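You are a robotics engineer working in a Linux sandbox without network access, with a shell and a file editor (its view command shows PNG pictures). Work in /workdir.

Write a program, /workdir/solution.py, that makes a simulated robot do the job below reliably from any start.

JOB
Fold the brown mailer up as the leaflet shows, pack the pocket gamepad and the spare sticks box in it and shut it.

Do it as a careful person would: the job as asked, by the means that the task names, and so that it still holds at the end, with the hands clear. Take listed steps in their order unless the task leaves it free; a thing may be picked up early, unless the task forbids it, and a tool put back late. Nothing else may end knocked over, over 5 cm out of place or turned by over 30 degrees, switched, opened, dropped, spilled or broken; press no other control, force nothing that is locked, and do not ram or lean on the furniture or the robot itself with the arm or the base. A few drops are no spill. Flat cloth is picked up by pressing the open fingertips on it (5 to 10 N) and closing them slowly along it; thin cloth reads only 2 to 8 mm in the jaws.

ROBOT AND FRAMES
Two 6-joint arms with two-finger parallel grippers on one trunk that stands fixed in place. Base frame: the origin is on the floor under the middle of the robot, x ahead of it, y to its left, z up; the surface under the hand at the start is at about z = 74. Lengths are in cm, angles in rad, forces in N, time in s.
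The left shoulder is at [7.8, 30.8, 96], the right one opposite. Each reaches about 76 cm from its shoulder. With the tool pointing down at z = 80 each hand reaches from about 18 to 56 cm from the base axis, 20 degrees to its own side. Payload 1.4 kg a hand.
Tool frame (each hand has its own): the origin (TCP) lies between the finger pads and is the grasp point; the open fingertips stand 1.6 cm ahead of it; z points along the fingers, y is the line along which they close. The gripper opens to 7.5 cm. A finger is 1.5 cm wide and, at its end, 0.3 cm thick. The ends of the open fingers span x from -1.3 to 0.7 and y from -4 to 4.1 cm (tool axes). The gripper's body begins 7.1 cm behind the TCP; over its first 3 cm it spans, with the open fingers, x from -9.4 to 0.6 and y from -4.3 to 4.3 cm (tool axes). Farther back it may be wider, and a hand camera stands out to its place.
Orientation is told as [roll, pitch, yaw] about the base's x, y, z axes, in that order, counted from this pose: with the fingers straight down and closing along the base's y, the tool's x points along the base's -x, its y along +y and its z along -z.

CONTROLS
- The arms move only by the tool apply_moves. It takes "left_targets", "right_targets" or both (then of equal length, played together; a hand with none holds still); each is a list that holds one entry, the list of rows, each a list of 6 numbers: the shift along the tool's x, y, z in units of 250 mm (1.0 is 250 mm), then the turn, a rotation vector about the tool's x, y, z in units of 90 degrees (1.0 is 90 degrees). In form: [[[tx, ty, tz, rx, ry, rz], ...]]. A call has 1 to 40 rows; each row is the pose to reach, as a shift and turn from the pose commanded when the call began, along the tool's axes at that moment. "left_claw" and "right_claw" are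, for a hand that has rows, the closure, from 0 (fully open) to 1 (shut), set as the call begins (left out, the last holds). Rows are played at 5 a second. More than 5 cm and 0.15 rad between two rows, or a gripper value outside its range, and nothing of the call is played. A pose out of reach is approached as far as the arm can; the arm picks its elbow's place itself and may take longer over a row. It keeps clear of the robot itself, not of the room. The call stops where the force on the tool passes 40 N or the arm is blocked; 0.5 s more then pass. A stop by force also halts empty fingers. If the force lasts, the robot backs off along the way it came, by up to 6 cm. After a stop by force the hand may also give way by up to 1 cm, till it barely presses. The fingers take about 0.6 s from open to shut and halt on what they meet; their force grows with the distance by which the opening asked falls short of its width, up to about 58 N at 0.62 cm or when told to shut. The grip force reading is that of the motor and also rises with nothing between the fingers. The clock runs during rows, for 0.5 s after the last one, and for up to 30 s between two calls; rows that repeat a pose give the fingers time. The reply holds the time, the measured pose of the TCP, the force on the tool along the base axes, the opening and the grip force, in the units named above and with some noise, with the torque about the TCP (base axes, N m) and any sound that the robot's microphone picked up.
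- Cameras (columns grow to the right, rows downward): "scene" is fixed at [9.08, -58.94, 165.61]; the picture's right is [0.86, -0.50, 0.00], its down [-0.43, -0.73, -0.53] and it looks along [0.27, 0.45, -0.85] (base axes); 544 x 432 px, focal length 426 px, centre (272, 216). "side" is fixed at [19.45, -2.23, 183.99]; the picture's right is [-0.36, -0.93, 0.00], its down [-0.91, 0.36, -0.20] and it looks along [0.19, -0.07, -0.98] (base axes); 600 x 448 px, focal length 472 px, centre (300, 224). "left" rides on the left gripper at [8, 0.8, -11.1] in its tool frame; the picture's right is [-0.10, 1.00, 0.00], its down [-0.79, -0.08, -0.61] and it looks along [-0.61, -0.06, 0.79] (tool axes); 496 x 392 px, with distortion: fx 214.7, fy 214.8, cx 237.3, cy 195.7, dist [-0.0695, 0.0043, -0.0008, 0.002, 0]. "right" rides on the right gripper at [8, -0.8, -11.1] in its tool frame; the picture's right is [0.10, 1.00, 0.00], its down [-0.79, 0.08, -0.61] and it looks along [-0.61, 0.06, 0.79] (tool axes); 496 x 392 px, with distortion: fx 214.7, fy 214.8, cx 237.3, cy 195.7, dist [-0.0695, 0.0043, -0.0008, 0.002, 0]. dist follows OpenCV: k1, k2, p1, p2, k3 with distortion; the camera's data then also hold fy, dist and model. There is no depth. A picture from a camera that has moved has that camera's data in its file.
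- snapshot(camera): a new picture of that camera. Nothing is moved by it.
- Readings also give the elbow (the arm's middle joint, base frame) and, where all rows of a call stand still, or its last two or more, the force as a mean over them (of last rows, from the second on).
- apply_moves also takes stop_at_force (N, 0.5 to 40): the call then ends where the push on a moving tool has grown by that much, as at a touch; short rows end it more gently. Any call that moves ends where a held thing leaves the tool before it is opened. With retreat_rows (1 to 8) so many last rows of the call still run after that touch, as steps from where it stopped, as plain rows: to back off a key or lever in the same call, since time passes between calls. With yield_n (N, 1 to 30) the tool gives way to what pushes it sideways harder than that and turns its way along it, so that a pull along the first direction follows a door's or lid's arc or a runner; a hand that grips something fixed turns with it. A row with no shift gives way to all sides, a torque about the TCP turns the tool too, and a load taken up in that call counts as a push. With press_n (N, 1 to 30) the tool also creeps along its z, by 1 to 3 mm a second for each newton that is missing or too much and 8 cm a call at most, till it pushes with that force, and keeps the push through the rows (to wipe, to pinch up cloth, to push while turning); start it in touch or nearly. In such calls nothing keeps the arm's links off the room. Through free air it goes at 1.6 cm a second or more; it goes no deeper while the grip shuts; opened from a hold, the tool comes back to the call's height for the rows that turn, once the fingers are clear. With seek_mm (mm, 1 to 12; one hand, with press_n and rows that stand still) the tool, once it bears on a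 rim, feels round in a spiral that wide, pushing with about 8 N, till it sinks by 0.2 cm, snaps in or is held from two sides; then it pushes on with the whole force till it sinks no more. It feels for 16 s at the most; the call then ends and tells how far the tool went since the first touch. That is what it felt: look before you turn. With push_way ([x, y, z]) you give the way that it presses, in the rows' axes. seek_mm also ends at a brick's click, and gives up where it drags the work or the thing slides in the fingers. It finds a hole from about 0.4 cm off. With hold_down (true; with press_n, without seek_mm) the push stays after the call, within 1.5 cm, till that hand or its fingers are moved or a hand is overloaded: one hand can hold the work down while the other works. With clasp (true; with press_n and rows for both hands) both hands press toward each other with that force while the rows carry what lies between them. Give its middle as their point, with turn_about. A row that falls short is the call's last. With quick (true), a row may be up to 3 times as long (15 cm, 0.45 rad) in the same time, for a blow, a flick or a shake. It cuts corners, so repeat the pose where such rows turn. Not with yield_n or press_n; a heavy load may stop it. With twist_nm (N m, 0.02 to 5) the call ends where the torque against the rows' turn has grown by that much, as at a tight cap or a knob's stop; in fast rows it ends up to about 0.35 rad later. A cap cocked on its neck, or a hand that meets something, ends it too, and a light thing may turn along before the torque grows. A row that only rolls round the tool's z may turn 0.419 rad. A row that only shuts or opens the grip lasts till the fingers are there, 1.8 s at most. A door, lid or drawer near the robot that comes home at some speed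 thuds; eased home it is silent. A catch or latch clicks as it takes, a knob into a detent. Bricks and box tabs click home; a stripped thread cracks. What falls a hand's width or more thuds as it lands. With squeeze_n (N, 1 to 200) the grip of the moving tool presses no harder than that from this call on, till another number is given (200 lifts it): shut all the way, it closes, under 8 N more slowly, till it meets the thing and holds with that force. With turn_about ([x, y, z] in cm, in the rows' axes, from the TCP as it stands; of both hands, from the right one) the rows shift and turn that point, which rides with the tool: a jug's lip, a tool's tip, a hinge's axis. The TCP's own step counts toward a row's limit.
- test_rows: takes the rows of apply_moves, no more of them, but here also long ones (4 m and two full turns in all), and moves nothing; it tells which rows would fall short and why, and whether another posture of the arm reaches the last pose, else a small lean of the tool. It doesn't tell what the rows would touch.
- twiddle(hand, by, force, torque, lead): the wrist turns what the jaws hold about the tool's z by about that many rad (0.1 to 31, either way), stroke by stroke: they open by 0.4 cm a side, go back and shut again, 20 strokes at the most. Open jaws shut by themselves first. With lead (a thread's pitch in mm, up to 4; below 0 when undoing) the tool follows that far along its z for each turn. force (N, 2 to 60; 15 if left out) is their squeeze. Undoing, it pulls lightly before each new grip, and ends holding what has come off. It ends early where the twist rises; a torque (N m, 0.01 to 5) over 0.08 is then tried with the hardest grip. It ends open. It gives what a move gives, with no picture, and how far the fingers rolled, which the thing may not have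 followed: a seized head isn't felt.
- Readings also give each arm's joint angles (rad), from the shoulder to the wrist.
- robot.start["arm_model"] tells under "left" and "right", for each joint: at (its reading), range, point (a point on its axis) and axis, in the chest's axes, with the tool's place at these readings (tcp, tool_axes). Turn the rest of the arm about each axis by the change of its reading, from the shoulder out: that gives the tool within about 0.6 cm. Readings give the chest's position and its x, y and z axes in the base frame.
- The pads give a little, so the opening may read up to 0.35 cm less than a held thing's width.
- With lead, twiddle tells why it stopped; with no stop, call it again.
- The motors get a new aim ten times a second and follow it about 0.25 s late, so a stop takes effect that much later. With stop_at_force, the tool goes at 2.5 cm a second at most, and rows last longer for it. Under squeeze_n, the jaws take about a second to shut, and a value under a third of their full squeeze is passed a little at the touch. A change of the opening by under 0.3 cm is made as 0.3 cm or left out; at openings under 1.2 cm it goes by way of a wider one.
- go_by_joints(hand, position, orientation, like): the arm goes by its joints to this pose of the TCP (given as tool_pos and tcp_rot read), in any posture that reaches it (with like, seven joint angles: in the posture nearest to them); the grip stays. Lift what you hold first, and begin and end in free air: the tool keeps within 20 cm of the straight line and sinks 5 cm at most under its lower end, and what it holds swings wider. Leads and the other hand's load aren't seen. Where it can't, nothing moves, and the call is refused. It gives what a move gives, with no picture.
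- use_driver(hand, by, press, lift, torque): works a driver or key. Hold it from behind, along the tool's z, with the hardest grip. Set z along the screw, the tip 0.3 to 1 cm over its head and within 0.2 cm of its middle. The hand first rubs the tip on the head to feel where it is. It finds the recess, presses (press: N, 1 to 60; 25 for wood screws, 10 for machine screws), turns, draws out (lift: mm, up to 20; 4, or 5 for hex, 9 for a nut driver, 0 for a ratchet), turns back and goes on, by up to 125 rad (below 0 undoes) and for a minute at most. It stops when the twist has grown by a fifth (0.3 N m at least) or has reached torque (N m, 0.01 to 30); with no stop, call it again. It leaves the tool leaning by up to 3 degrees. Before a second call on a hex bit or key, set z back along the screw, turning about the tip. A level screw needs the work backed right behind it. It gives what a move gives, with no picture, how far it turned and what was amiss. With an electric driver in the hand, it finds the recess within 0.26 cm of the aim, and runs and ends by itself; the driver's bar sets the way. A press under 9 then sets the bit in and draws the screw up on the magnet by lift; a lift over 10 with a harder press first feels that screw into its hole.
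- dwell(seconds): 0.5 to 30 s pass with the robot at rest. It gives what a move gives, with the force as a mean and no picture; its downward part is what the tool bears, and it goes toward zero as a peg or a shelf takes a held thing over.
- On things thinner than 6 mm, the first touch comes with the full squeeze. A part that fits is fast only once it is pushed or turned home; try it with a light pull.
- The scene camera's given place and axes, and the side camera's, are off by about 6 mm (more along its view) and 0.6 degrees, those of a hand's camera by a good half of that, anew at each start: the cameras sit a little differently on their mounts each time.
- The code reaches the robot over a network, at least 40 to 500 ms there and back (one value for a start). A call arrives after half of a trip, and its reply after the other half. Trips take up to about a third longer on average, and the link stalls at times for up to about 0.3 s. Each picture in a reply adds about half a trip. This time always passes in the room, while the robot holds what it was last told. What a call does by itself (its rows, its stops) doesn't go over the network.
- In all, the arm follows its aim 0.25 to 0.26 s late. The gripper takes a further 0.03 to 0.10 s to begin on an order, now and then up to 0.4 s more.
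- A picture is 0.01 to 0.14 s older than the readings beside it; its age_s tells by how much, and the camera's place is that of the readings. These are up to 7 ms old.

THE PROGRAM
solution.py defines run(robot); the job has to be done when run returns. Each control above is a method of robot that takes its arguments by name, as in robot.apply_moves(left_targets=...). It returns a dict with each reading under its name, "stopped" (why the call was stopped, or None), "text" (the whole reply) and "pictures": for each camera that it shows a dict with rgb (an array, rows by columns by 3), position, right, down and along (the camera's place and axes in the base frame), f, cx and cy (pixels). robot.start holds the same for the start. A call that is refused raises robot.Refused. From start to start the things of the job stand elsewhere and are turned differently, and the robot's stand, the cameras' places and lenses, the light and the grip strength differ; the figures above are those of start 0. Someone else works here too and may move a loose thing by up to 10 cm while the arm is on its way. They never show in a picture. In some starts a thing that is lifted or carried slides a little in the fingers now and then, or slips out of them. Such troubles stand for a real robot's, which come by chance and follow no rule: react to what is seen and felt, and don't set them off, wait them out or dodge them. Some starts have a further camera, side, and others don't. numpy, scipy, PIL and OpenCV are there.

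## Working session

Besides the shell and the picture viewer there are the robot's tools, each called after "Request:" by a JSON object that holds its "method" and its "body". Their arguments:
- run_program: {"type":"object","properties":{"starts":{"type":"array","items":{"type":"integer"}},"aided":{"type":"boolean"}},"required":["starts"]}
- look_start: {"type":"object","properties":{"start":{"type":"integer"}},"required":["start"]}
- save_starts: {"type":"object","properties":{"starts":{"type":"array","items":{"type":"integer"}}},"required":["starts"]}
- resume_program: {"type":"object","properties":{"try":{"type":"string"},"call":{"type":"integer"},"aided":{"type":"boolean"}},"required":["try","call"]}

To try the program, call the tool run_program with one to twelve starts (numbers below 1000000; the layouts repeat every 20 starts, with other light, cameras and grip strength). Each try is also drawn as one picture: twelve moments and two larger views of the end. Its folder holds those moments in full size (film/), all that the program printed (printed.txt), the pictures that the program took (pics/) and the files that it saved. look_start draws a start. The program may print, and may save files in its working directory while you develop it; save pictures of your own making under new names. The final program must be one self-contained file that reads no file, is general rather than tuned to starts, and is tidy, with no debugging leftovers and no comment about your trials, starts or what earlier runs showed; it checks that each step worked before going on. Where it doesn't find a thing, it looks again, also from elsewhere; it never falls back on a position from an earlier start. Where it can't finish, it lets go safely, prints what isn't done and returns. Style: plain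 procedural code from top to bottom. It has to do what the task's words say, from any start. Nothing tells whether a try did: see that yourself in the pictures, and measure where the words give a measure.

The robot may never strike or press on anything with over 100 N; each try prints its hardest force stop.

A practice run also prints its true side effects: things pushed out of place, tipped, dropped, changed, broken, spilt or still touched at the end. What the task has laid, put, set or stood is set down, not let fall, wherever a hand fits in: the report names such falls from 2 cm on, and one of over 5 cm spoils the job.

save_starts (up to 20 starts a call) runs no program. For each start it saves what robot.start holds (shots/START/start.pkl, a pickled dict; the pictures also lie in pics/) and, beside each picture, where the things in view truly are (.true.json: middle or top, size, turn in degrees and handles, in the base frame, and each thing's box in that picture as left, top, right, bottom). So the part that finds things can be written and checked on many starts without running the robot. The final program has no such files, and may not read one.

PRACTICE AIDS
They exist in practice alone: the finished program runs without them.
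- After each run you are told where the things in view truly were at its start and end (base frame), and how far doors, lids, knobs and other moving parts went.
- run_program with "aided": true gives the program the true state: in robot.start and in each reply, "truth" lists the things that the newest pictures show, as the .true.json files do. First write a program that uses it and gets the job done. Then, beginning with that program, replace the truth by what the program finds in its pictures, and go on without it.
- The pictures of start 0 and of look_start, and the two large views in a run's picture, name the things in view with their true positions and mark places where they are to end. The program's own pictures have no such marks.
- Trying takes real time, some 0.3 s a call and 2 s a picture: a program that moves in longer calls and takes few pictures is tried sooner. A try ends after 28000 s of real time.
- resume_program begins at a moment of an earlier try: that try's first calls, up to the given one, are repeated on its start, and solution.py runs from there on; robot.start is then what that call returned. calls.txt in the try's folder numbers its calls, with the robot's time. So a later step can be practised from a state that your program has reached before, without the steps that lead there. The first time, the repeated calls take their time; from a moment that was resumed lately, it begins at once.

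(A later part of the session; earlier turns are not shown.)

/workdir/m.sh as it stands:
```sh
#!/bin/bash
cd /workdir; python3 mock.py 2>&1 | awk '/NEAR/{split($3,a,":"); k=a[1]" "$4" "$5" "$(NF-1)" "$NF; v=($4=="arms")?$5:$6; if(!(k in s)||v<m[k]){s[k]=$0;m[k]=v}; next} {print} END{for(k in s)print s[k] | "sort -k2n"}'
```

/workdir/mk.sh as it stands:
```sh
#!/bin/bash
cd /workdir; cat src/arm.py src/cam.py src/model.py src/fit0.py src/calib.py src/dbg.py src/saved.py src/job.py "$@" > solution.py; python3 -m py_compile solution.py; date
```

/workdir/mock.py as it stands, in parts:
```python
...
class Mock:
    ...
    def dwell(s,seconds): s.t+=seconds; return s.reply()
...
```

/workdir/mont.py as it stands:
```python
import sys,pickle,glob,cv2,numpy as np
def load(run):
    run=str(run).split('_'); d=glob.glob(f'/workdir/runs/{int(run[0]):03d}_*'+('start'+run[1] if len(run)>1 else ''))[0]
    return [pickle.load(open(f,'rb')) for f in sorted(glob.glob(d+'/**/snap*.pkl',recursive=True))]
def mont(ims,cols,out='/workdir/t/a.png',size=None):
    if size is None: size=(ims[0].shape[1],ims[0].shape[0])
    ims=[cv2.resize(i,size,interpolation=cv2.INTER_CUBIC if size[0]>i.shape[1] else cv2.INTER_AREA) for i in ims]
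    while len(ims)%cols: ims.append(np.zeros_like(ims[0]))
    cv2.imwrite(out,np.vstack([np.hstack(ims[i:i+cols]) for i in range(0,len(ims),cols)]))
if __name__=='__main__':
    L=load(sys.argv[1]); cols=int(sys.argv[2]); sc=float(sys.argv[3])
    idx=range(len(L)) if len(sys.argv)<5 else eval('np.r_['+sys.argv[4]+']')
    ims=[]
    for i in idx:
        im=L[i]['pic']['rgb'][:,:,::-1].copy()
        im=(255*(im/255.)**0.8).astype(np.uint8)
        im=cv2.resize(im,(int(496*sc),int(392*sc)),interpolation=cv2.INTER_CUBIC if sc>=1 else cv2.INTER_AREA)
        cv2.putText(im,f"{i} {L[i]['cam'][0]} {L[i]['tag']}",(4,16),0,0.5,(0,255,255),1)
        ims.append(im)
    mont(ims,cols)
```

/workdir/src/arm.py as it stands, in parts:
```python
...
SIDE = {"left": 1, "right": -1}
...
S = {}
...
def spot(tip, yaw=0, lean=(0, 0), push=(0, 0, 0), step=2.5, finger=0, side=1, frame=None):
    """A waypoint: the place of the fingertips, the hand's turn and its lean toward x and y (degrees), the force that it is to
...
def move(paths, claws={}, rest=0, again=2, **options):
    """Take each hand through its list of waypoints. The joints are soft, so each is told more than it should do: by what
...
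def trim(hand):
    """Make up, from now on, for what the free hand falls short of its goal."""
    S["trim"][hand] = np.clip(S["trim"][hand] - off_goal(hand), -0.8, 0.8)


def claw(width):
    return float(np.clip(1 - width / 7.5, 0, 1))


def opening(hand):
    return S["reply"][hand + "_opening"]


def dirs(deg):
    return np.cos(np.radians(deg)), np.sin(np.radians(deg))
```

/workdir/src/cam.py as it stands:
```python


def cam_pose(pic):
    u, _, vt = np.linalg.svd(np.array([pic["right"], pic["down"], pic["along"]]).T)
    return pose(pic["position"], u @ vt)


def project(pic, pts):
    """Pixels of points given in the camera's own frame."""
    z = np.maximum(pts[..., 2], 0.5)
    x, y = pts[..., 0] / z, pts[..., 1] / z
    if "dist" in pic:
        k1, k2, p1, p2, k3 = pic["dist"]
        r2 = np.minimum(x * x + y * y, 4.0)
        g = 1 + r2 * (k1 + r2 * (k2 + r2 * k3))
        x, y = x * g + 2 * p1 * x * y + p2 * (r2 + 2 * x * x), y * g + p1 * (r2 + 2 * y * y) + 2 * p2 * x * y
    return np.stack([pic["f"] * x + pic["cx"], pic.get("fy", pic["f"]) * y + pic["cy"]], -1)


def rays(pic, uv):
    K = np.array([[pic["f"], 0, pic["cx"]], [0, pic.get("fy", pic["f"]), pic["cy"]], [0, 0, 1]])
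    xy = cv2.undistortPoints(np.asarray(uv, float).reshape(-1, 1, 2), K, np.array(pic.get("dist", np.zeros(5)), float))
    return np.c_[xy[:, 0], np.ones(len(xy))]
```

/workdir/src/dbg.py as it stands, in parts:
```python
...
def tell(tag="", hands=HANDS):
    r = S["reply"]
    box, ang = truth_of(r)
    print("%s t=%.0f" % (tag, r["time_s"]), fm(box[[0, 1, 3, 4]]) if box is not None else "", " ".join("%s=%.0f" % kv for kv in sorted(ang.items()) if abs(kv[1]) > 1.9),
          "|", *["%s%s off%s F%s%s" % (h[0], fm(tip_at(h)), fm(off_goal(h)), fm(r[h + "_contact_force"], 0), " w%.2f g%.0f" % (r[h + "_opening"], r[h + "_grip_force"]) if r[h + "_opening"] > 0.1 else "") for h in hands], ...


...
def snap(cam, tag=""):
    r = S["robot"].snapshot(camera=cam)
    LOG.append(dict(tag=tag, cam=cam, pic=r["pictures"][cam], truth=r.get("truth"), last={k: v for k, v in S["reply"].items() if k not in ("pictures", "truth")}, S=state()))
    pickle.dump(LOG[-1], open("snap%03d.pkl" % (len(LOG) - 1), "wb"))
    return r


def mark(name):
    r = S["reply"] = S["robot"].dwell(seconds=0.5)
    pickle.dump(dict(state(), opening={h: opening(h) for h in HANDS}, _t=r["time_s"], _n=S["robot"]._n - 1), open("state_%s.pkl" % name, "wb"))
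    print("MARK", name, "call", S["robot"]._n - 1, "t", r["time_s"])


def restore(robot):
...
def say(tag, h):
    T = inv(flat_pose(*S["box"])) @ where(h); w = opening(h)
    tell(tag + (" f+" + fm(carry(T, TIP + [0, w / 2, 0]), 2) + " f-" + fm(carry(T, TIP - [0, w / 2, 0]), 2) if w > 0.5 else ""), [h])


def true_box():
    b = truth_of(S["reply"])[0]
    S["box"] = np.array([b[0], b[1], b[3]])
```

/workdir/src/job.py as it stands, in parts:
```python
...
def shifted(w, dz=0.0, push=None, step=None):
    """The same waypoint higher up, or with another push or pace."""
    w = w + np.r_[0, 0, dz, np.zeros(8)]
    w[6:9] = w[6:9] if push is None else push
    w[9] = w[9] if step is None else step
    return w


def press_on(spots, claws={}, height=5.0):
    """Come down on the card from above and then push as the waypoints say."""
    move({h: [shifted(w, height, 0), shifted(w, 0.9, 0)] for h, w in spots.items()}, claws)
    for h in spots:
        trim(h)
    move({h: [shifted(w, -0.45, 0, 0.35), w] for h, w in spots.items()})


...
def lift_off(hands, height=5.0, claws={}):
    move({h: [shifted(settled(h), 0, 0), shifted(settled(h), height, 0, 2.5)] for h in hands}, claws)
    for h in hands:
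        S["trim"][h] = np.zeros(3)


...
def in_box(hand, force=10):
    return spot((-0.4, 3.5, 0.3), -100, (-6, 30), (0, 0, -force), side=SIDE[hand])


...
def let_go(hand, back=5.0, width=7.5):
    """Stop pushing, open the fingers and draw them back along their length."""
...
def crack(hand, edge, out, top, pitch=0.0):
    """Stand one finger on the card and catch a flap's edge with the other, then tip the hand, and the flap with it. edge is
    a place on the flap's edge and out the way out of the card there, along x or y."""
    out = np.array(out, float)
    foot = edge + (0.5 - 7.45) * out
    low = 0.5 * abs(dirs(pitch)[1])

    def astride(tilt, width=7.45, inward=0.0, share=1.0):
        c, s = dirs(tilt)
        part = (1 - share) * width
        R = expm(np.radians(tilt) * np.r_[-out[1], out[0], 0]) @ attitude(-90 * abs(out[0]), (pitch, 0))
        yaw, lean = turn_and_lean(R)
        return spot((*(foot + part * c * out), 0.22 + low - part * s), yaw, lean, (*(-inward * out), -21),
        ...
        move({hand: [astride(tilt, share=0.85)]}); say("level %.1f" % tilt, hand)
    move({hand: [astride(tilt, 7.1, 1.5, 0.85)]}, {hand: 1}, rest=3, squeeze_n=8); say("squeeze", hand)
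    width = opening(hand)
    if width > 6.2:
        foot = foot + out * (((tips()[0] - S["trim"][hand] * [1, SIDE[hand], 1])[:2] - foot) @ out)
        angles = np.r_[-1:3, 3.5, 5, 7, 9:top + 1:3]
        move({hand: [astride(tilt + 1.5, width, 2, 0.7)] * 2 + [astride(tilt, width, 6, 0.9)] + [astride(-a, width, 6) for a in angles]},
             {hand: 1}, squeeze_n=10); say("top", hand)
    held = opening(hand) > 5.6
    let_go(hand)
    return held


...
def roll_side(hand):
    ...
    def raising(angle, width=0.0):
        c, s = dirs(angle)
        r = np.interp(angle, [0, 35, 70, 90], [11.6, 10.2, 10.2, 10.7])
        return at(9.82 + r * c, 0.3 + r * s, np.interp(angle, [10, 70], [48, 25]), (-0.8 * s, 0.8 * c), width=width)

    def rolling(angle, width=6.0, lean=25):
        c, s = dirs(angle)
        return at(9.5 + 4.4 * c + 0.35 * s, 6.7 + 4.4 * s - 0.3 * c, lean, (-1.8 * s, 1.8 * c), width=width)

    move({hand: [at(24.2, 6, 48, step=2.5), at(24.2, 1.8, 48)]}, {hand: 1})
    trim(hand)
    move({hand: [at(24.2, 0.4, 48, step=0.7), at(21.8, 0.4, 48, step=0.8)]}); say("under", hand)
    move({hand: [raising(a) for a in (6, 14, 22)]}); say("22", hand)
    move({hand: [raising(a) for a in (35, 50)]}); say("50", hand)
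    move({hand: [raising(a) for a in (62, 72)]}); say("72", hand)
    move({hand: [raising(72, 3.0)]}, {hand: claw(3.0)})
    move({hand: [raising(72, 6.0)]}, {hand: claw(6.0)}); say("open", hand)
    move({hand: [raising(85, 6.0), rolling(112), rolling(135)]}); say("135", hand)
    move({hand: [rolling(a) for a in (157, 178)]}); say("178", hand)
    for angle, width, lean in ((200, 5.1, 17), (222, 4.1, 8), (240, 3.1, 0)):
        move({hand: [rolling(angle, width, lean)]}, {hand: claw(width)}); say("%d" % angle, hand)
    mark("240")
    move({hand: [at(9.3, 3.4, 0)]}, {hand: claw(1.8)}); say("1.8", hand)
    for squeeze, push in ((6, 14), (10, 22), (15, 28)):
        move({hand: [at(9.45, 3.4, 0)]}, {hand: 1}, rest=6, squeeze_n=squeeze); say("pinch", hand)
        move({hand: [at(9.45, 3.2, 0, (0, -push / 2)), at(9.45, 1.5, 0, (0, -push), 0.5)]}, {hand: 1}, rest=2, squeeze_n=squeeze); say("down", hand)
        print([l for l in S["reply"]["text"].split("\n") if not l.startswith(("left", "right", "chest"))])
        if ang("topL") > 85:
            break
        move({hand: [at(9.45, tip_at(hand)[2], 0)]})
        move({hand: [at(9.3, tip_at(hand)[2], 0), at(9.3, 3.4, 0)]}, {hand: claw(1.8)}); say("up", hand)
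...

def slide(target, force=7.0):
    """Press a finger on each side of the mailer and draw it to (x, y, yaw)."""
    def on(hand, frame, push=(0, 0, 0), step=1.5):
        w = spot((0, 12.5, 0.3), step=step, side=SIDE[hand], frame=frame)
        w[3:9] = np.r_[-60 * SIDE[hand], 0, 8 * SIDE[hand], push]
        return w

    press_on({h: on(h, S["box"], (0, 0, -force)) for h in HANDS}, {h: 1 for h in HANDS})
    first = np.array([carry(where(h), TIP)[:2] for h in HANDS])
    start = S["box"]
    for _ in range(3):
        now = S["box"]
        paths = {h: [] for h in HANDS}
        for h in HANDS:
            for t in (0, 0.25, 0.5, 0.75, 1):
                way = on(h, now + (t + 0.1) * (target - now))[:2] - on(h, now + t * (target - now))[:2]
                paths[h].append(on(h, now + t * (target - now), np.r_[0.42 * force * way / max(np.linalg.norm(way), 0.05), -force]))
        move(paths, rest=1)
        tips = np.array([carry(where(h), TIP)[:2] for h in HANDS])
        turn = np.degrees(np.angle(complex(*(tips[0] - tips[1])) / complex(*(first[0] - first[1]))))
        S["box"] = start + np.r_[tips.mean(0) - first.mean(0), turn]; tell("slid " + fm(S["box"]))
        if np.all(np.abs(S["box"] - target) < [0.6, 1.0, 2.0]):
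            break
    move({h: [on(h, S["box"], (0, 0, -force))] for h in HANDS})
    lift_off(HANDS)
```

Request:
{"method": "resume_program", "body": {"try": "037_start12", "call": 182, "aided": true}}

```text
start 12: the program ran to its end; ended at 477 s after 35 calls; force stops 1, the hardest at 40 N; side effects: none; picture: runs/039_start12/film.png
truly, at the start (base frame, cm): brown mailer middle [32.8, -0.5, 74.1], turned -87.0 degrees; pocket gamepad middle [43.8, 21.8, 74.8], turned -158.0 degrees; brown mailer inside top [33.2, -0.5, 74.3], turned -87.0 degrees; spare sticks box middle [45.4, -32.0, 75.0], turned -119.0 degrees; brown mailer right wall top middle [33.5, -17.0, 74.1], turned to 0.0 degrees (shut 90.0, open 0.0); brown mailer right inner wall middle [33.6, -20.4, 74.1], turned to 0.0 degrees (shut 90.0, open 0.0); brown mailer left wall top middle [32.0, 15.9, 74.1], turned to 0.0 degrees (shut 90.0, open 0.0); brown mailer right outer wall middle [33.3, -13.5, 74.1], turned to -0.0 degrees (shut 90.0, open 0.0); brown mailer left inner wall middle [31.9, 19.4, 74.1], turned to 0.0 degrees (shut 90.0, open 0.0); brown mailer left outer wall middle [32.2, 12.5, 74.1], turned to -0.0 degrees (shut 90.0, open 0.0); brown mailer left back ear middle [40.9, 11.8, 74.1], turned to 0.0 degrees (shut 90.0, open 0.0); brown mailer right back ear middle [41.9, -12.1, 74.1], turned to 0.0 degrees (shut 90.0, open 0.0); brown mailer right front ear middle [24.6, -12.9, 74.1], turned to -0.0 degrees (shut 90.0, open 0.0); brown mailer left front ear middle [23.6, 11.1, 74.1], turned to -0.0 degrees (shut 90.0, open 0.0); brown mailer left lid wing middle [49.8, 11.3, 74.1], turned to 0.0 degrees (shut 90.0, open 0.0); brown mailer right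 lid wing middle [50.7, -10.8, 74.1], turned to 0.0 degrees (shut 90.0, open 0.0)
truly, at the end (base frame, cm): brown mailer middle [36.6, -1.0, 74.1], turned -85.0 degrees; pocket gamepad middle [46.7, 22.2, 74.8], turned -157.0 degrees; brown mailer inside top [37.0, -1.0, 74.3], turned -85.0 degrees; spare sticks box middle [45.4, -32.0, 75.0], turned -119.0 degrees; brown mailer left wall top middle [35.5, 12.7, 79.5], turned to 34.7 degrees (shut 90.0, open 0.0); brown mailer left inner wall middle [35.7, 9.8, 80.8], turned to 74.8 degrees (shut 90.0, open 0.0); brown mailer left lid wing middle [42.9, 10.5, 85.9], turned to 9.7 degrees (shut 90.0, open 0.0); brown mailer left outer wall middle [35.7, 10.7, 76.6], turned to 51.8 degrees (shut 90.0, open 0.0); brown mailer left front ear middle [32.2, 8.5, 77.5], turned to 82.3 degrees (shut 90.0, open 0.0); brown mailer right inner wall middle [38.3, -20.9, 74.3], turned to 0.1 degrees (shut 90.0, open 0.0); brown mailer left back ear middle [39.5, 9.0, 77.5], turned to 85.0 degrees (shut 90.0, open 0.0); brown mailer right wall top middle [38.0, -17.5, 74.2], turned to -0.0 degrees (shut 90.0, open 0.0); brown mailer right lid wing middle [45.1, -11.4, 85.8], turned to 1.0 degrees (shut 90.0, open 0.0); brown mailer right front ear middle [33.8, -11.0, 77.5], turned to 84.2 degrees (shut 90.0, open 0.0); brown mailer right outer wall middle [37.7, -14.0, 74.2], turned to 0.6 degrees (shut 90.0, open 0.0); brown mailer right back ear middle [41.1, -10.3, 77.5], turned to 86.2 degrees (shut 90.0, open 0.0)
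truly, parts that move: brown mailer right wall top turns from 90 (shut) to 0 (open) degrees: 0 at the start, -0.1 to 0 on the way, -0 at the end; brown mailer right inner wall turns from 90 (shut) to 0 (open) degrees: 0 at the start, 0 to 0.1 on the way, 0.1 at the end; brown mailer left wall top turns from 90 (shut) to 0 (open) degrees: 0 at the start, 0 to 62.3 on the way, 34.7 at the end; brown mailer right outer wall turns from 90 (shut) to 0 (open) degrees: -0 at the start, -0 to 1.2 on the way, 0.6 at the end; brown mailer left inner wall turns from 90 (shut) to 0 (open) degrees: 0 at the start, 0 to 133.4 on the way, 74.8 at the end; brown mailer left outer wall turns from 90 (shut) to 0 (open) degrees: -0 at the start, -0 to 90.4 on the way, 51.8 at the end; brown mailer left back ear turns from 90 (shut) to 0 (open) degrees: 0 at the start, 0 to 90.1 on the way, 85 at the end; brown mailer right back ear turns from 90 (shut) to 0 (open) degrees: 0 at the start, 0 to 86.4 on the way, 86.2 at the end
 l(-1.3,9.2,0.5) off(-0.5,-0.3,-1.0) F(2,-2,16) w0.92 g33
['time_s: 448.3']
up f+(-0.96,9.81,3.02) f-(-0.97,7.96,3.04) t=451 (38.0,-2.9,3.0,0.0) back=81 backL=90 backR=86 front=81 frontL=90 frontR=84 innerL=120 outerL=90 topL=45 wingL=10 | l(-1.0,8.9,3.0) off(-0.1,-0.4,-0.4) F(1,-2,-0) w1.85 g1
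pinch f+(-0.90,9.72,3.06) f-(-0.90,8.66,3.06) t=454 (38.0,-2.9,3.0,0.0) back=81 backL=90 backR=86 front=81 frontL=90 frontR=84 innerL=121 outerL=90 topL=55 wingL=10 | l(-0.9,9.2,3.1) off(-0.1,-0.3,-0.3) F(1,-2,-0) w1.06 g6
down f+(-1.32,9.64,2.07) f-(-1.34,8.75,2.07) t=456 (38.0,-2.9,3.0,0.0) back=82 backL=90 backR=86 front=82 frontL=90 frontR=84 innerL=119 outerL=90 topL=61 wingL=10 | l(-1.3,9.2,2.1) off(-0.5,-0.3,0.6) F(-2,0,35) w0.89 g22
['time_s: 456.1']
up f+(-0.65,9.84,3.08) f-(-0.65,8.06,3.11) t=460 (38.0,-2.9,3.0,0.0) back=82 backL=90 backR=86 front=82 frontL=90 frontR=84 innerL=116 outerL=90 topL=50 wingL=10 | l(-0.7,9.0,3.1) off(0.2,-0.3,-0.3) F(-1,-0,-2) w1.78 g1
pinch f+(-0.70,9.76,3.06) f-(-0.71,8.90,3.06) t=462 (38.0,-2.9,3.0,0.0) back=82 backL=90 backR=86 front=82 frontL=90 frontR=84 innerL=121 outerL=90 topL=58 wingL=10 | l(-0.7,9.3,3.1) off(0.1,-0.1,-0.3) F(2,-1,-1) w0.86 g15
move cut short: stopped in row 9 (left hand): the force on the tool passed its limit at 40 N (the readings are from after the stop); the commanded pose is now the measured one
down f+(-0.78,9.69,1.78) f-(-0.80,8.80,1.79) t=464 (38.1,-2.9,3.0,0.0) back=82 backL=90 backR=86 front=82 frontL=90 frontR=84 innerL=117 outerL=90 topL=62 wingL=10 | l(-0.8,9.2,1.8) off(0.0,0.0,0.0) F(0,0,2) w0.89 g16
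['time_s: 464.2', 'stops so far: 1, the hardest at 40 N', 'stopped in row 9 (left hand): the force on the tool passed its limit at 40 N (the readings are from after the stop); the commanded pose is now the measured one']
up f+(-1.45,10.94,2.20) f-(-1.44,9.16,2.17) t=467 (37.6,-1.8,3.0,1.0) back=82 backL=90 backR=86 front=82 frontL=90 frontR=84 innerL=118 outerL=90 topL=52 wingL=10 | l(-1.4,10.1,2.2) off(-0.7,0.7,-1.2) F(-1,1,-3) w1.78 g1
free f+(-4.18,11.91,9.33) f-(-4.20,8.91,9.27) t=470 (36.6,-1.0,5.0,0.0) back=81 backL=85 backR=86 front=82 frontL=82 frontR=84 innerL=75 outerL=52 topL=35 wingL=10 | l(-4.2,10.4,9.3) off(-0.5,0.5,-0.7) F(-0,1,-2) w3.00 g0
side t=476 (36.6,-1.0,5.0,0.0) backL=85 backR=86 frontL=82 frontR=84 innerL=75 outerL=52 topL=35 wingL=10 | l(-2.5,20.5,11.4) off(-0.5,0.4,-0.6) F(2,-2,-0) w3.00 g0 r(-2.5,-20.4,12.1) off(-0.5,-0.5,0.1) F(-0,0,-1)
MARK side call 35 t 476.8
```

```bash
cd /workdir && sed -n 10,18p runs/039_start12/printed.txt | cut -c1-240; python3 - <<'EOF'
import pickle,json,glob
L=pickle.load(open('/workdir/runs/039_start12/snap000.pkl','rb'))
for t in L['truth']:
    if 'left' in t['name'] or t['name']=='brown mailer': print({k:v for k,v in t.items() if k not in('box',)})
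EOF
python3 mont.py 39 2 1.4
```

```text
240 f+(-0.36,9.97,3.46) f-(-0.38,6.83,3.52) t=438 (38.0,-2.8,3.0,0.0) back=81 backL=90 backR=86 front=81 frontL=90 frontR=84 innerL=133 outerL=90 topL=12 wingL=10 | l(-0.4,6.8,3.5) off(0.4,-0.1,0.5) F(-2,1,5) w3.14 g0
MARK 240 call 13 t 439.2
move cut short: stopped in row 2 (left hand): the held thing left the tool; the commanded pose is now the measured one
1.8 f+(-0.47,9.69,3.58) f-(-0.46,8.01,3.61) t=443 (38.0,-2.9,3.0,0.0) back=81 backL=90 backR=86 front=81 frontL=90 frontR=84 innerL=124 outerL=90 topL=40 wingL=10 | l(-0.5,8.8,3.6) off(0.4,-0.4,0.2) F(4,-2,-1) w1.68 g5
pinch f+(-0.45,9.74,3.56) f-(-0.44,8.09,3.59) t=445 (38.0,-2.9,3.0,0.0) back=81 backL=90 backR=86 front=81 frontL=90 frontR=84 innerL=124 outerL=90 topL=41 wingL=10 | l(-0.4,8.9,3.6) off(0.4,-0.5,0.2) F(1,-3,-0) w1.65 g4
down f+(-1.33,9.66,0.46) f-(-1.34,8.74,0.49) t=448 (38.0,-2.9,3.0,0.0) back=81 backL=90 backR=86 front=81 frontL=90 frontR=84 innerL=120 outerL=90 topL=59 | l(-1.3,9.2,0.5) off(-0.5,-0.3,-1.0) F(2,-2,16) w0.92 g33
['time_s: 448.3']
up f+(-0.96,9.81,3.02) f-(-0.97,7.96,3.04) t=451 (38.0,-2.9,3.0,0.0) back=81 backL=90 backR=86 front=81 frontL=90 frontR=84 innerL=120 outerL=90 topL=45 wingL=10 | l(-1.0,8.9,3.0) off(-0.1,-0.4,-0.4) F(1,-2,-0) w1.85 g1
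pinch f+(-0.90,9.72,3.06) f-(-0.90,8.66,3.06) t=454 (38.0,-2.9,3.0,0.0) back=81 backL=90 backR=86 front=81 frontL=90 frontR=84 innerL=121 outerL=90 topL=55 wingL=10 | l(-0.9,9.2,3.1) off(-0.1,-0.3,-0.3) F(1,-2,-0) w1.06 g6
{'name': 'brown mailer', 'centre': [37.6, -1.8, 74.3], 'size': [19.6, 11.3, 0.3], 'yaw': -87.0, 'tilt': 1, 'foot_top_z': [74.0, 74.7]}
{'name': 'brown mailer left inner wall', 'centre': [37.1, 6.8, 78.2], 'handles': [[37.1, 6.4, 75.9]], 'moves': 'turns', 'axis': [1.0, 0.06, 0.0], 'pivot': [37.1, 7.3, 81.3], 'now': 117.5, 'shut_open': [90.0, 0.0]}
{'name': 'brown mailer left outer wall', 'centre': [37.0, 7.9, 77.7], 'moves': 'turns', 'axis': [1.0, 0.06, 0.0], 'pivot': [37.0, 8.0, 74.5], 'now': 90.0, 'shut_open': [90.0, 0.0]}
{'name': 'brown mailer left front ear', 'centre': [33.4, 7.4, 77.9], 'handles': [[35.4, 7.5, 77.8]], 'moves': 'turns', 'axis': [0.14, 0.03, -0.99], 'pivot': [30.9, 7.2, 77.7], 'now': 89.6, 'shut_open': [90.0, 0.0]}
{'name': 'brown mailer left wall top', 'centre': [37.0, 7.6, 81.1], 'moves': 'turns', 'axis': [1.0, 0.06, 0.0], 'pivot': [37.0, 7.8, 80.8], 'now': 52.1, 'shut_open': [90.0, 0.0]}
{'name': 'brown mailer left back ear', 'centre': [40.7, 7.8, 77.9], 'handles': [[38.7, 7.7, 77.8]], 'moves': 'turns', 'axis': [0.15, -0.01, 0.99], 'pivot': [43.2, 7.9, 77.7], 'now': 89.5, 'shut_open': [90.0, 0.0]}
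{'name': 'brown mailer left lid wing', 'centre': [43.9, 9.3, 86.3], 'handles': [[43.6, 11.5, 87.6]], 'moves': 'turns', 'axis': [0.15, -0.01, 0.99], 'pivot': [44.4, 7.0, 86.0], 'now': 9.7, 'shut_open': [90.0, 0.0]}
```

View /workdir/t/a.png

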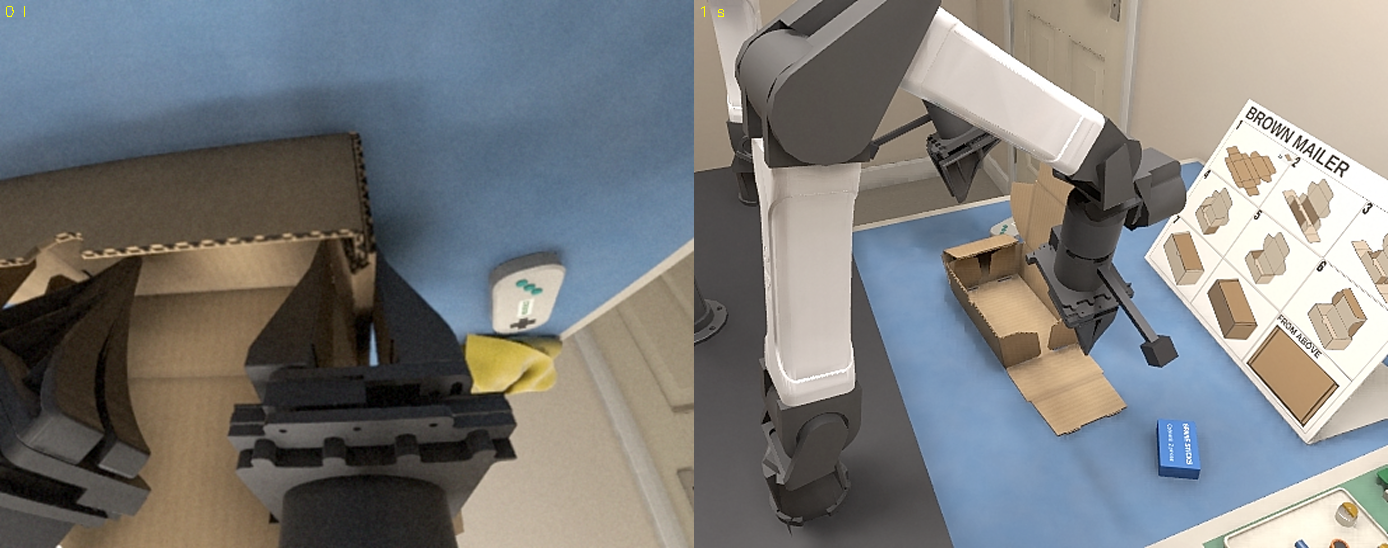

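```bash
cd /workdir && python3 - <<'EOF'
s=open('src/job.py').read()
s=s.replace('''    held = opening(hand) > 5.6
    let_go(hand)
    return held
''','''    return opening(hand) > 5.6


def lift_side(hand):
    """Catch the side flap's edge, then scoop it up on the outer finger."""
    crack(hand, (-1, 22.9), (0, 1), 12, -10)
    width = opening(hand)

    def at(angle, lean, depth, along, down=0.0, step=0.8):
        c, s = dirs(angle)
        return spot((-1, 9.82 + (13 - depth) * c, 0.15 + (13 - depth) * s), 0, (-10, lean),
                    (0, -along * c - 0.6 * s, -along * s + 0.6 * c - down), step, width / 2, SIDE[hand])

    move({hand: [shifted(S["goal"][hand], 0, S["goal"][hand][6:9] * [1, 1, 0.4])]}, {hand: claw(width)}, squeeze_n=200); say("fixed", hand)
    move({hand: [at(7, -10, 0, 6), at(10, -4, 0, 6)]}); say("10", hand)
    move({hand: [at(15, 6, 0.1, 5), at(22, 18, 0.4, 3)]}); say("22", hand)
    move({hand: [at(32, 30, 1.0, 1), at(45, 30, 1.5, 0, step=1.5), at(60, 25, 1.5, 0, step=1.5)]}); say("60", hand)
    move({hand: [at(40, 30, 1.5, 0, step=2.5), at(22, 30, 1.5, 0, step=2.5), at(18, 30, -2.5, 0, step=2.5), at(32, 30, -5, 0, step=2.5)]}); say("free", hand)
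    S["trim"][hand] = np.zeros(3)
''')
s=s.replace("foot = edge + (0.5 - 7.45) * out","foot = edge + (0.4 - 7.45) * out")
s=s.replace("r = np.interp(angle, [0, 35, 70, 90], [11.6, 10.2, 10.2, 10.7])","r = np.interp(angle, [0, 35, 90], [11.6, 10.0, 9.3])")
s=s.replace('''        return at(9.5 + 4.4 * c + 0.35 * s, 6.7 + 4.4 * s - 0.3 * c, lean, (-1.8 * s, 1.8 * c), width=width)''','''        r = np.interp(angle, [110, 160], [3.0, 4.4])
        return at(9.5 + r * c + 0.35 * s, 6.5 + r * s - 0.3 * c, lean, (-8 / r * s, 8 / r * c), width=width)''')
a=s.index('    move({hand: [at(24.2, 6, 48, step=2.5)'); b=s.index('    move({hand: [raising(72, 3.0)]}')
s=s[:a]+'''    move({hand: [at(24.5, 8, 40, step=2.5), at(24.2, 2, 45, step=2.5)]}, {hand: 1})
    trim(hand)
    move({hand: [raising(a) for a in (10, 22, 35, 50, 62, 72)]}); say("72", hand)
'''+s[b:]
a=s.index('    move({hand: [at(9.3, 3.4, 0)]}, {hand: claw(1.8)}); say("1.8"'); b=s.index('def slide')
s=s[:a]+'''    move({hand: [at(9.2, 2.6, 0)]}, {hand: claw(1.8)}); say("1.8", hand)
    move({hand: [at(9.45, 2.4, 0)]}, {hand: 1}, rest=6, squeeze_n=20); say("pinch", hand)
    print([l for l in S["reply"]["text"].split("\\n") if not l.startswith(("left", "right", "chest"))])
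    snap(hand)
    let_go(hand, 7, 3.0); say("free", hand)


'''+s[b:]
open('src/job.py','w').write(s)
EOF
cat > src/e15.py <<'EOF'


def look(tag):
    snap("scene"); S["reply"] = S["robot"].dwell(seconds=0.5); tell(tag)


def run(robot):
    restore(robot)
    lift_off(["right"], 9)
    move({"left": [spot((-2, 22, 12), 0, (-10, 10)), spot((0, 16, 10), -90, (-4, 31))],
          "right": [spot((-2, 22, 12), 0, (-10, 10), side=-1), spot((-1, 20, 8), 0, (-10, 0), side=-1)]})
    press_on({"left": in_box("left", 14)}, {"left": 1}, 9); true_box()
    mark("held")
    lift_side("right")
    true_box()
    mark("lifted")
    roll_side("right")
    lift_off(["left"], 9)
    move({"left": [spot((-2, 20, 12), -90, (-4, 20))], "right": [spot((-2, 20, 12), 0, (-20, 10), side=-1)]})
    look("side"); true_box()
    mark("side")
EOF
./mk.sh src/e15.py; ./m.sh
```

```text
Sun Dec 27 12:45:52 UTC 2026
mock ok: time 64 calls 37
  NEAR 5 press_on:585<run:854 left card 0.7 plate front
  NEAR 7 press_on:582<crack:644 right card 0.1 f2+1 wingR
  NEAR 10 crack:657<lift_side:664 right card 0.2 f2+1 wingR
  NEAR 13 lift_side:674<run:856 right card 0.1 f2+1 wingR
```

```bash
cd /workdir && sed -i 's/crack(hand, (-1, 22.9), (0, 1), 12, -10)/crack(hand, (-2.8, 22.9), (0, 1), 12, -10)/; s/return spot((-1, 9.82 + (13 - depth)/return spot((-2.8, 9.82 + (13 - depth)/' src/job.py && ./mk.sh src/e15.py; ./m.sh
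```

```text
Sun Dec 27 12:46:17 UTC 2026
mock ok: time 64 calls 37
  NEAR 5 press_on:585<run:854 left card 0.7 plate front
```

Request:
{"method": "resume_program", "body": {"try": "037_start12", "call": 182, "aided": true}}

```text
start 12: the program ran to its end; ended at 487 s after 36 calls; force stops 0; side effects: none; picture: runs/040_start12/film.png
truly, at the start (base frame, cm): brown mailer middle [32.8, -0.5, 74.1], turned -87.0 degrees; pocket gamepad middle [43.8, 21.8, 74.8], turned -158.0 degrees; brown mailer inside top [33.2, -0.5, 74.3], turned -87.0 degrees; spare sticks box middle [45.4, -32.0, 75.0], turned -119.0 degrees; brown mailer right wall top middle [33.5, -17.0, 74.1], turned to 0.0 degrees (shut 90.0, open 0.0); brown mailer right inner wall middle [33.6, -20.4, 74.1], turned to 0.0 degrees (shut 90.0, open 0.0); brown mailer left wall top middle [32.0, 15.9, 74.1], turned to 0.0 degrees (shut 90.0, open 0.0); brown mailer right outer wall middle [33.3, -13.5, 74.1], turned to -0.0 degrees (shut 90.0, open 0.0); brown mailer left inner wall middle [31.9, 19.4, 74.1], turned to 0.0 degrees (shut 90.0, open 0.0); brown mailer left outer wall middle [32.2, 12.5, 74.1], turned to -0.0 degrees (shut 90.0, open 0.0); brown mailer left back ear middle [40.9, 11.8, 74.1], turned to 0.0 degrees (shut 90.0, open 0.0); brown mailer right back ear middle [41.9, -12.1, 74.1], turned to 0.0 degrees (shut 90.0, open 0.0); brown mailer right front ear middle [24.6, -12.9, 74.1], turned to -0.0 degrees (shut 90.0, open 0.0); brown mailer left front ear middle [23.6, 11.1, 74.1], turned to -0.0 degrees (shut 90.0, open 0.0); brown mailer left lid wing middle [49.8, 11.3, 74.1], turned to 0.0 degrees (shut 90.0, open 0.0); brown mailer right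 lid wing middle [50.7, -10.8, 74.1], turned to 0.0 degrees (shut 90.0, open 0.0)
truly, at the end (base frame, cm): brown mailer middle [38.2, -3.0, 74.1], turned -87.0 degrees; pocket gamepad middle [46.7, 22.2, 74.8], turned -157.0 degrees; brown mailer inside top [38.6, -3.0, 74.3], turned -87.0 degrees; spare sticks box middle [45.4, -32.0, 75.0], turned -119.0 degrees; brown mailer left inner wall middle [37.2, 16.7, 75.2], turned to 18.7 degrees (shut 90.0, open 0.0); brown mailer right lid wing middle [46.4, -13.6, 85.8], turned to 1.0 degrees (shut 90.0, open 0.0); brown mailer right inner wall middle [39.2, -22.9, 74.2], turned to 0.2 degrees (shut 90.0, open 0.0); brown mailer left lid wing middle [44.9, 8.3, 85.9], turned to 9.7 degrees (shut 90.0, open 0.0); brown mailer right wall top middle [39.0, -19.5, 74.2], turned to -0.4 degrees (shut 90.0, open 0.0); brown mailer left wall top middle [37.4, 13.5, 74.2], turned to 0.5 degrees (shut 90.0, open 0.0); brown mailer right front ear middle [35.2, -12.9, 77.5], turned to 84.5 degrees (shut 90.0, open 0.0); brown mailer left front ear middle [34.2, 6.6, 77.4], turned to 82.2 degrees (shut 90.0, open 0.0); brown mailer right outer wall middle [38.9, -16.0, 74.2], turned to 0.1 degrees (shut 90.0, open 0.0); brown mailer right back ear middle [42.4, -12.4, 77.5], turned to 86.5 degrees (shut 90.0, open 0.0); brown mailer left outer wall middle [37.6, 10.0, 74.2], turned to 0.1 degrees (shut 90.0, open 0.0); brown mailer left back ear middle [41.4, 6.9, 77.5], turned to 84.8 degrees (shut 90.0, open 0.0)
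truly, parts that move: brown mailer right wall top turns from 90 (shut) to 0 (open) degrees: 0 at the start, -0.5 to 0.4 on the way, -0.4 at the end; brown mailer right inner wall turns from 90 (shut) to 0 (open) degrees: 0 at the start, -1 to 0.5 on the way, 0.2 at the end; brown mailer left wall top turns from 90 (shut) to 0 (open) degrees: 0 at the start, 0 to 0.5 on the way, 0.5 at the end; brown mailer right outer wall turns from 90 (shut) to 0 (open) degrees: -0 at the start, -0 to 0.7 on the way, 0.1 at the end; brown mailer left inner wall turns from 90 (shut) to 0 (open) degrees: 0 at the start, 0 to 18.7 on the way, 18.7 at the end; brown mailer left outer wall turns from 90 (shut) to 0 (open) degrees: -0 at the start, -0 to 0.1 on the way, 0.1 at the end; brown mailer left back ear turns from 90 (shut) to 0 (open) degrees: 0 at the start, 0 to 84.9 on the way, 84.8 at the end; brown mailer right back ear turns from 90 (shut) to 0 (open) degrees: 0 at the start, 0 to 90.4 on the way, 86.5 at the end
 r(-2.9,-19.8,4.9) off(-0.2,1.7,0.1) F(0,2,-2) w5.87 g0
60 f+(-2.73,-9.85,12.79) f-(-2.46,-15.13,10.24) t=451 (38.2,-3.0,3.0,0.0) back=80 backL=85 backR=86 front=83 frontL=82 frontR=84 | r(-2.5,-15.1,10.3) off(0.3,0.5,0.2) F(2,-1,-2) w5.87 g0
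free f+(-2.79,-19.63,12.82) f-(-2.51,-24.70,9.87) t=454 (38.2,-3.0,3.0,0.0) back=80 backL=85 backR=86 front=83 frontL=82 frontR=84 wingL=10 | r(-2.5,-24.7,9.9) off(0.3,0.4,0.2) F(-0,-0,-2) w5.87 g0
MARK lifted call 16 t 454.8
72 t=460 (38.2,-3.0,3.0,0.0) back=80 backL=85 backR=86 front=83 frontL=82 frontR=84 | r(-0.6,-12.5,9.7) off(0.2,0.3,0.4) F(4,-1,-1)
open f+(-0.65,-12.58,9.45) f-(-0.20,-18.00,6.89) t=463 (38.2,-3.0,3.0,0.0) back=80 backL=85 backR=86 front=83 frontL=82 frontR=84 | r(-0.7,-12.6,9.5) off(0.1,0.2,0.1) F(-0,0,1) w6.01 g0
135 f+(-1.34,-6.88,9.02) f-(-0.88,-12.30,6.47) t=465 (38.2,-3.0,3.0,0.0) back=80 backL=85 backR=86 front=83 frontL=82 frontR=84 | r(-1.3,-6.9,9.0) off(-0.6,0.2,-0.3) F(-1,-1,1) w6.01 g0
178 f+(-1.48,-5.48,6.08) f-(-1.10,-10.99,3.72) t=466 (38.2,-3.0,3.0,0.0) back=80 backL=85 backR=86 front=83 frontL=82 frontR=84 | r(-1.5,-5.5,6.1) off(-0.7,-0.4,-0.9) F(0,-2,2) w6.01 g0
200 f+(-1.38,-6.00,4.32) f-(-1.19,-10.95,3.01) t=468 (38.2,-3.0,3.0,0.0) back=80 backL=85 backR=86 front=83 frontL=82 frontR=84 | r(-1.4,-6.0,4.3) off(-0.5,-0.8,-1.0) F(-4,-3,1) w5.12 g0
222 f+(-1.28,-7.09,2.97) f-(-1.22,-11.17,2.58) t=469 (38.2,-3.0,3.0,0.0) back=80 backL=85 backR=86 front=83 frontL=82 frontR=84 | r(-1.3,-7.1,3.0) off(-0.4,-1.1,-0.8) F(-3,-2,0) w4.09 g0
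240 f+(-1.32,-8.13,2.22) f-(-1.35,-11.23,2.36) t=470 (38.2,-3.0,3.0,0.0) back=80 backL=85 backR=86 front=83 frontL=82 frontR=84 | r(-1.3,-8.1,2.2) off(-0.5,-1.2,-0.6) F(-2,-2,0) w3.10 g0
MARK 240 call 26 t 471.4
1.8 f+(-1.08,-8.37,2.34) f-(-1.07,-10.19,2.36) t=473 (38.2,-3.0,3.0,0.0) back=80 backL=85 backR=86 front=83 frontL=82 frontR=85 | r(-1.1,-9.3,2.3) off(-0.3,-0.1,-0.3) F(2,1,-1) w1.82 g0
pinch t=475 (38.2,-3.0,3.0,0.0) back=80 backL=85 backR=90 front=83 frontL=82 frontR=90 | r(-0.9,-9.6,2.2) off(-0.1,-0.1,-0.2) F(0,1,1) w0.23 g20
['time_s: 475.4']
free f+(-2.98,-8.11,9.24) f-(-2.98,-11.15,9.24) t=479 (38.2,-3.0,3.0,0.0) back=80 backL=85 backR=86 front=83 frontL=82 frontR=84 | r(-3.0,-9.6,9.2) off(0.3,-0.1,0.3) F(-2,-1,-2) w3.04 g0
side t=485 (38.2,-3.0,3.0,0.0) backL=85 backR=86 frontL=82 frontR=84 innerL=19 wingL=10 | l(-1.9,20.2,12.0) off(0.1,0.2,-0.0) F(2,-1,-0) r(-1.9,-19.9,11.9) off(0.1,0.1,-0.1) F(0,0,-2) w3.04 g0
MARK side call 36 t 486.5
```

```bash
cd /workdir && cat runs/040_start12/printed.txt | cut -c1-250 | sed 's/back=8. backL=8. //; s/front=8. frontL=8. //; s/ wingL=10//; s/ innerL=19//'
```

```text
MARK held call 5 t 434.6
down f+(-3.47,-15.96,-0.04) f-(-3.39,-23.38,-0.05) t=439 (38.2,-2.9,3.0,0.0) backR=86 frontR=84 | r(-3.5,-17.1,-0.0) off(-0.7,-0.1,-0.3) F(1,5,29) w7.42 g0
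level 4.1 f+(-3.41,-16.10,-0.00) f-(-3.34,-23.52,-0.04) t=440 (38.2,-2.9,3.0,0.0) backR=86 frontR=84 | r(-3.4,-17.2,-0.0) off(-0.6,-0.3,-0.2) F(1,9,31) w7.42 g0
level 6.3 f+(-3.51,-16.13,0.16) f-(-3.45,-23.55,-0.10) t=441 (38.2,-2.9,3.0,0.0) backR=86 frontR=84 | r(-3.5,-17.2,0.1) off(-0.7,-0.3,-0.1) F(-0,8,35) w7.42 g0
squeeze f+(-3.50,-17.60,-0.04) f-(-3.46,-23.38,-0.06) t=443 (38.2,-2.9,3.0,0.0) backR=86 frontR=84 | r(-3.5,-18.0,-0.0) off(-0.6,-1.1,-0.2) F(-1,-2,31) w5.78 g13
fixed f+(-3.04,-17.39,0.54) f-(-3.01,-23.26,0.38) t=445 (38.2,-2.9,3.0,0.0) backR=86 frontR=84 | r(-3.0,-17.8,0.5) off(-0.2,-0.9,0.3) F(1,-2,15) w5.87 g0
10 f+(-2.32,-13.23,2.57) f-(-2.19,-19.09,2.22) t=447 (38.2,-2.9,3.0,0.0) backR=86 frontR=84 | r(-2.2,-19.0,2.2) off(0.4,3.6,-0.2) F(4,1,-2) w5.87 g0
22 f+(-3.06,-14.40,7.03) f-(-2.87,-19.87,4.92) t=449 (38.2,-2.9,3.0,0.0) backR=86 frontR=84 | r(-2.9,-19.8,4.9) off(-0.2,1.7,0.1) F(0,2,-2) w5.87 g0
60 f+(-2.73,-9.85,12.79) f-(-2.46,-15.13,10.24) t=451 (38.2,-3.0,3.0,0.0) backR=86 frontR=84 | r(-2.5,-15.1,10.3) off(0.3,0.5,0.2) F(2,-1,-2) w5.87 g0
free f+(-2.79,-19.63,12.82) f-(-2.51,-24.70,9.87) t=454 (38.2,-3.0,3.0,0.0) backR=86 frontR=84 | r(-2.5,-24.7,9.9) off(0.3,0.4,0.2) F(-0,-0,-2) w5.87 g0
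MARK lifted call 16 t 454.8
72 t=460 (38.2,-3.0,3.0,0.0) backR=86 frontR=84 | r(-0.6,-12.5,9.7) off(0.2,0.3,0.4) F(4,-1,-1)
open f+(-0.65,-12.58,9.45) f-(-0.20,-18.00,6.89) t=463 (38.2,-3.0,3.0,0.0) backR=86 frontR=84 | r(-0.7,-12.6,9.5) off(0.1,0.2,0.1) F(-0,0,1) w6.01 g0
135 f+(-1.34,-6.88,9.02) f-(-0.88,-12.30,6.47) t=465 (38.2,-3.0,3.0,0.0) backR=86 frontR=84 | r(-1.3,-6.9,9.0) off(-0.6,0.2,-0.3) F(-1,-1,1) w6.01 g0
178 f+(-1.48,-5.48,6.08) f-(-1.10,-10.99,3.72) t=466 (38.2,-3.0,3.0,0.0) backR=86 frontR=84 | r(-1.5,-5.5,6.1) off(-0.7,-0.4,-0.9) F(0,-2,2) w6.01 g0
200 f+(-1.38,-6.00,4.32) f-(-1.19,-10.95,3.01) t=468 (38.2,-3.0,3.0,0.0) backR=86 frontR=84 | r(-1.4,-6.0,4.3) off(-0.5,-0.8,-1.0) F(-4,-3,1) w5.12 g0
222 f+(-1.28,-7.09,2.97) f-(-1.22,-11.17,2.58) t=469 (38.2,-3.0,3.0,0.0) backR=86 frontR=84 | r(-1.3,-7.1,3.0) off(-0.4,-1.1,-0.8) F(-3,-2,0) w4.09 g0
240 f+(-1.32,-8.13,2.22) f-(-1.35,-11.23,2.36) t=470 (38.2,-3.0,3.0,0.0) backR=86 frontR=84 | r(-1.3,-8.1,2.2) off(-0.5,-1.2,-0.6) F(-2,-2,0) w3.10 g0
MARK 240 call 26 t 471.4
1.8 f+(-1.08,-8.37,2.34) f-(-1.07,-10.19,2.36) t=473 (38.2,-3.0,3.0,0.0) backR=86 frontR=85 | r(-1.1,-9.3,2.3) off(-0.3,-0.1,-0.3) F(2,1,-1) w1.82 g0
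pinch t=475 (38.2,-3.0,3.0,0.0) backR=90 frontR=90 | r(-0.9,-9.6,2.2) off(-0.1,-0.1,-0.2) F(0,1,1) w0.23 g20
['time_s: 475.4']
free f+(-2.98,-8.11,9.24) f-(-2.98,-11.15,9.24) t=479 (38.2,-3.0,3.0,0.0) backR=86 frontR=84 | r(-3.0,-9.6,9.2) off(0.3,-0.1,0.3) F(-2,-1,-2) w3.04 g0
side t=485 (38.2,-3.0,3.0,0.0) backL=85 backR=86 frontL=82 frontR=84 | l(-1.9,20.2,12.0) off(0.1,0.2,-0.0) F(2,-1,-0) r(-1.9,-19.9,11.9) off(0.1,0.1,-0.1) F(0,0,-2) w3.04 g0
MARK side call 36 t 486.5
```

```bash
cd /workdir && grep -l "pry" runs/*/solution.py | head -30; ls src; for r in $(grep -l "def pry" runs/*/solution.py | tail -3); do d=$(dirname $r); echo == $d; sed -n '/^def pry/,/^def [a-oq-z]/p' $r | head -40; cut -c1-170 $d/printed.txt | head -24; done
```

```text
arm.py
base.py
calib.py
cam.py
dbg.py
e10.py
e11.py
e12.py
e13.py
e14.py
e15.py
e2.py
e3.py
e4.py
e5.py
e6.py
e7.py
e8.py
e9.py
fit0.py
job.py
model.py
saved.py
```

```bash
cd /workdir && for i in $(seq 6 32); do d=$(ls -d runs/$(printf %03d $i)_* | head -1); echo "$i: $(grep -o '^def [a-z_]*' $d/solution.py | tail -4 | cut -c5- | tr '\n' ' ') | $(wc -l < $d/printed.txt)"; done
```

```text
6: snap mark restore run  | 19
7: snap mark restore run  | 13
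8: snap mark restore run  | 4
9: snap mark restore run  | 11
10: snap mark restore run  | 10
11: snap mark restore run  | 18
12: snap mark restore run  | 29
13: snap mark restore run  | 25
14: mark restore ang run  | 23
15: mark restore ang run  | 4
16: mark restore ang run  | 4
17: mark restore ang run  | 24
18: ang fm dirs run  | 8
19: ang fm dirs run  | 5
20: ang fm dirs run  | 18
21: ang fm dirs run  | 11
22: ang fm dirs run  | 17
23: ang fm dirs run  | 12
24: restore ang fm run  | 4
25: restore ang fm run  | 7
26: restore ang fm run  | 6
27: restore ang fm run  | 11
28: lift_off holding crack_wall run  | 5
29: holding crack_wall straddle run  | 23
30: holding crack_wall straddle run  | 17
31: crack_wall fingertips straddle run  | 24
32: behind_wing raise_lid slide run  | 8
```

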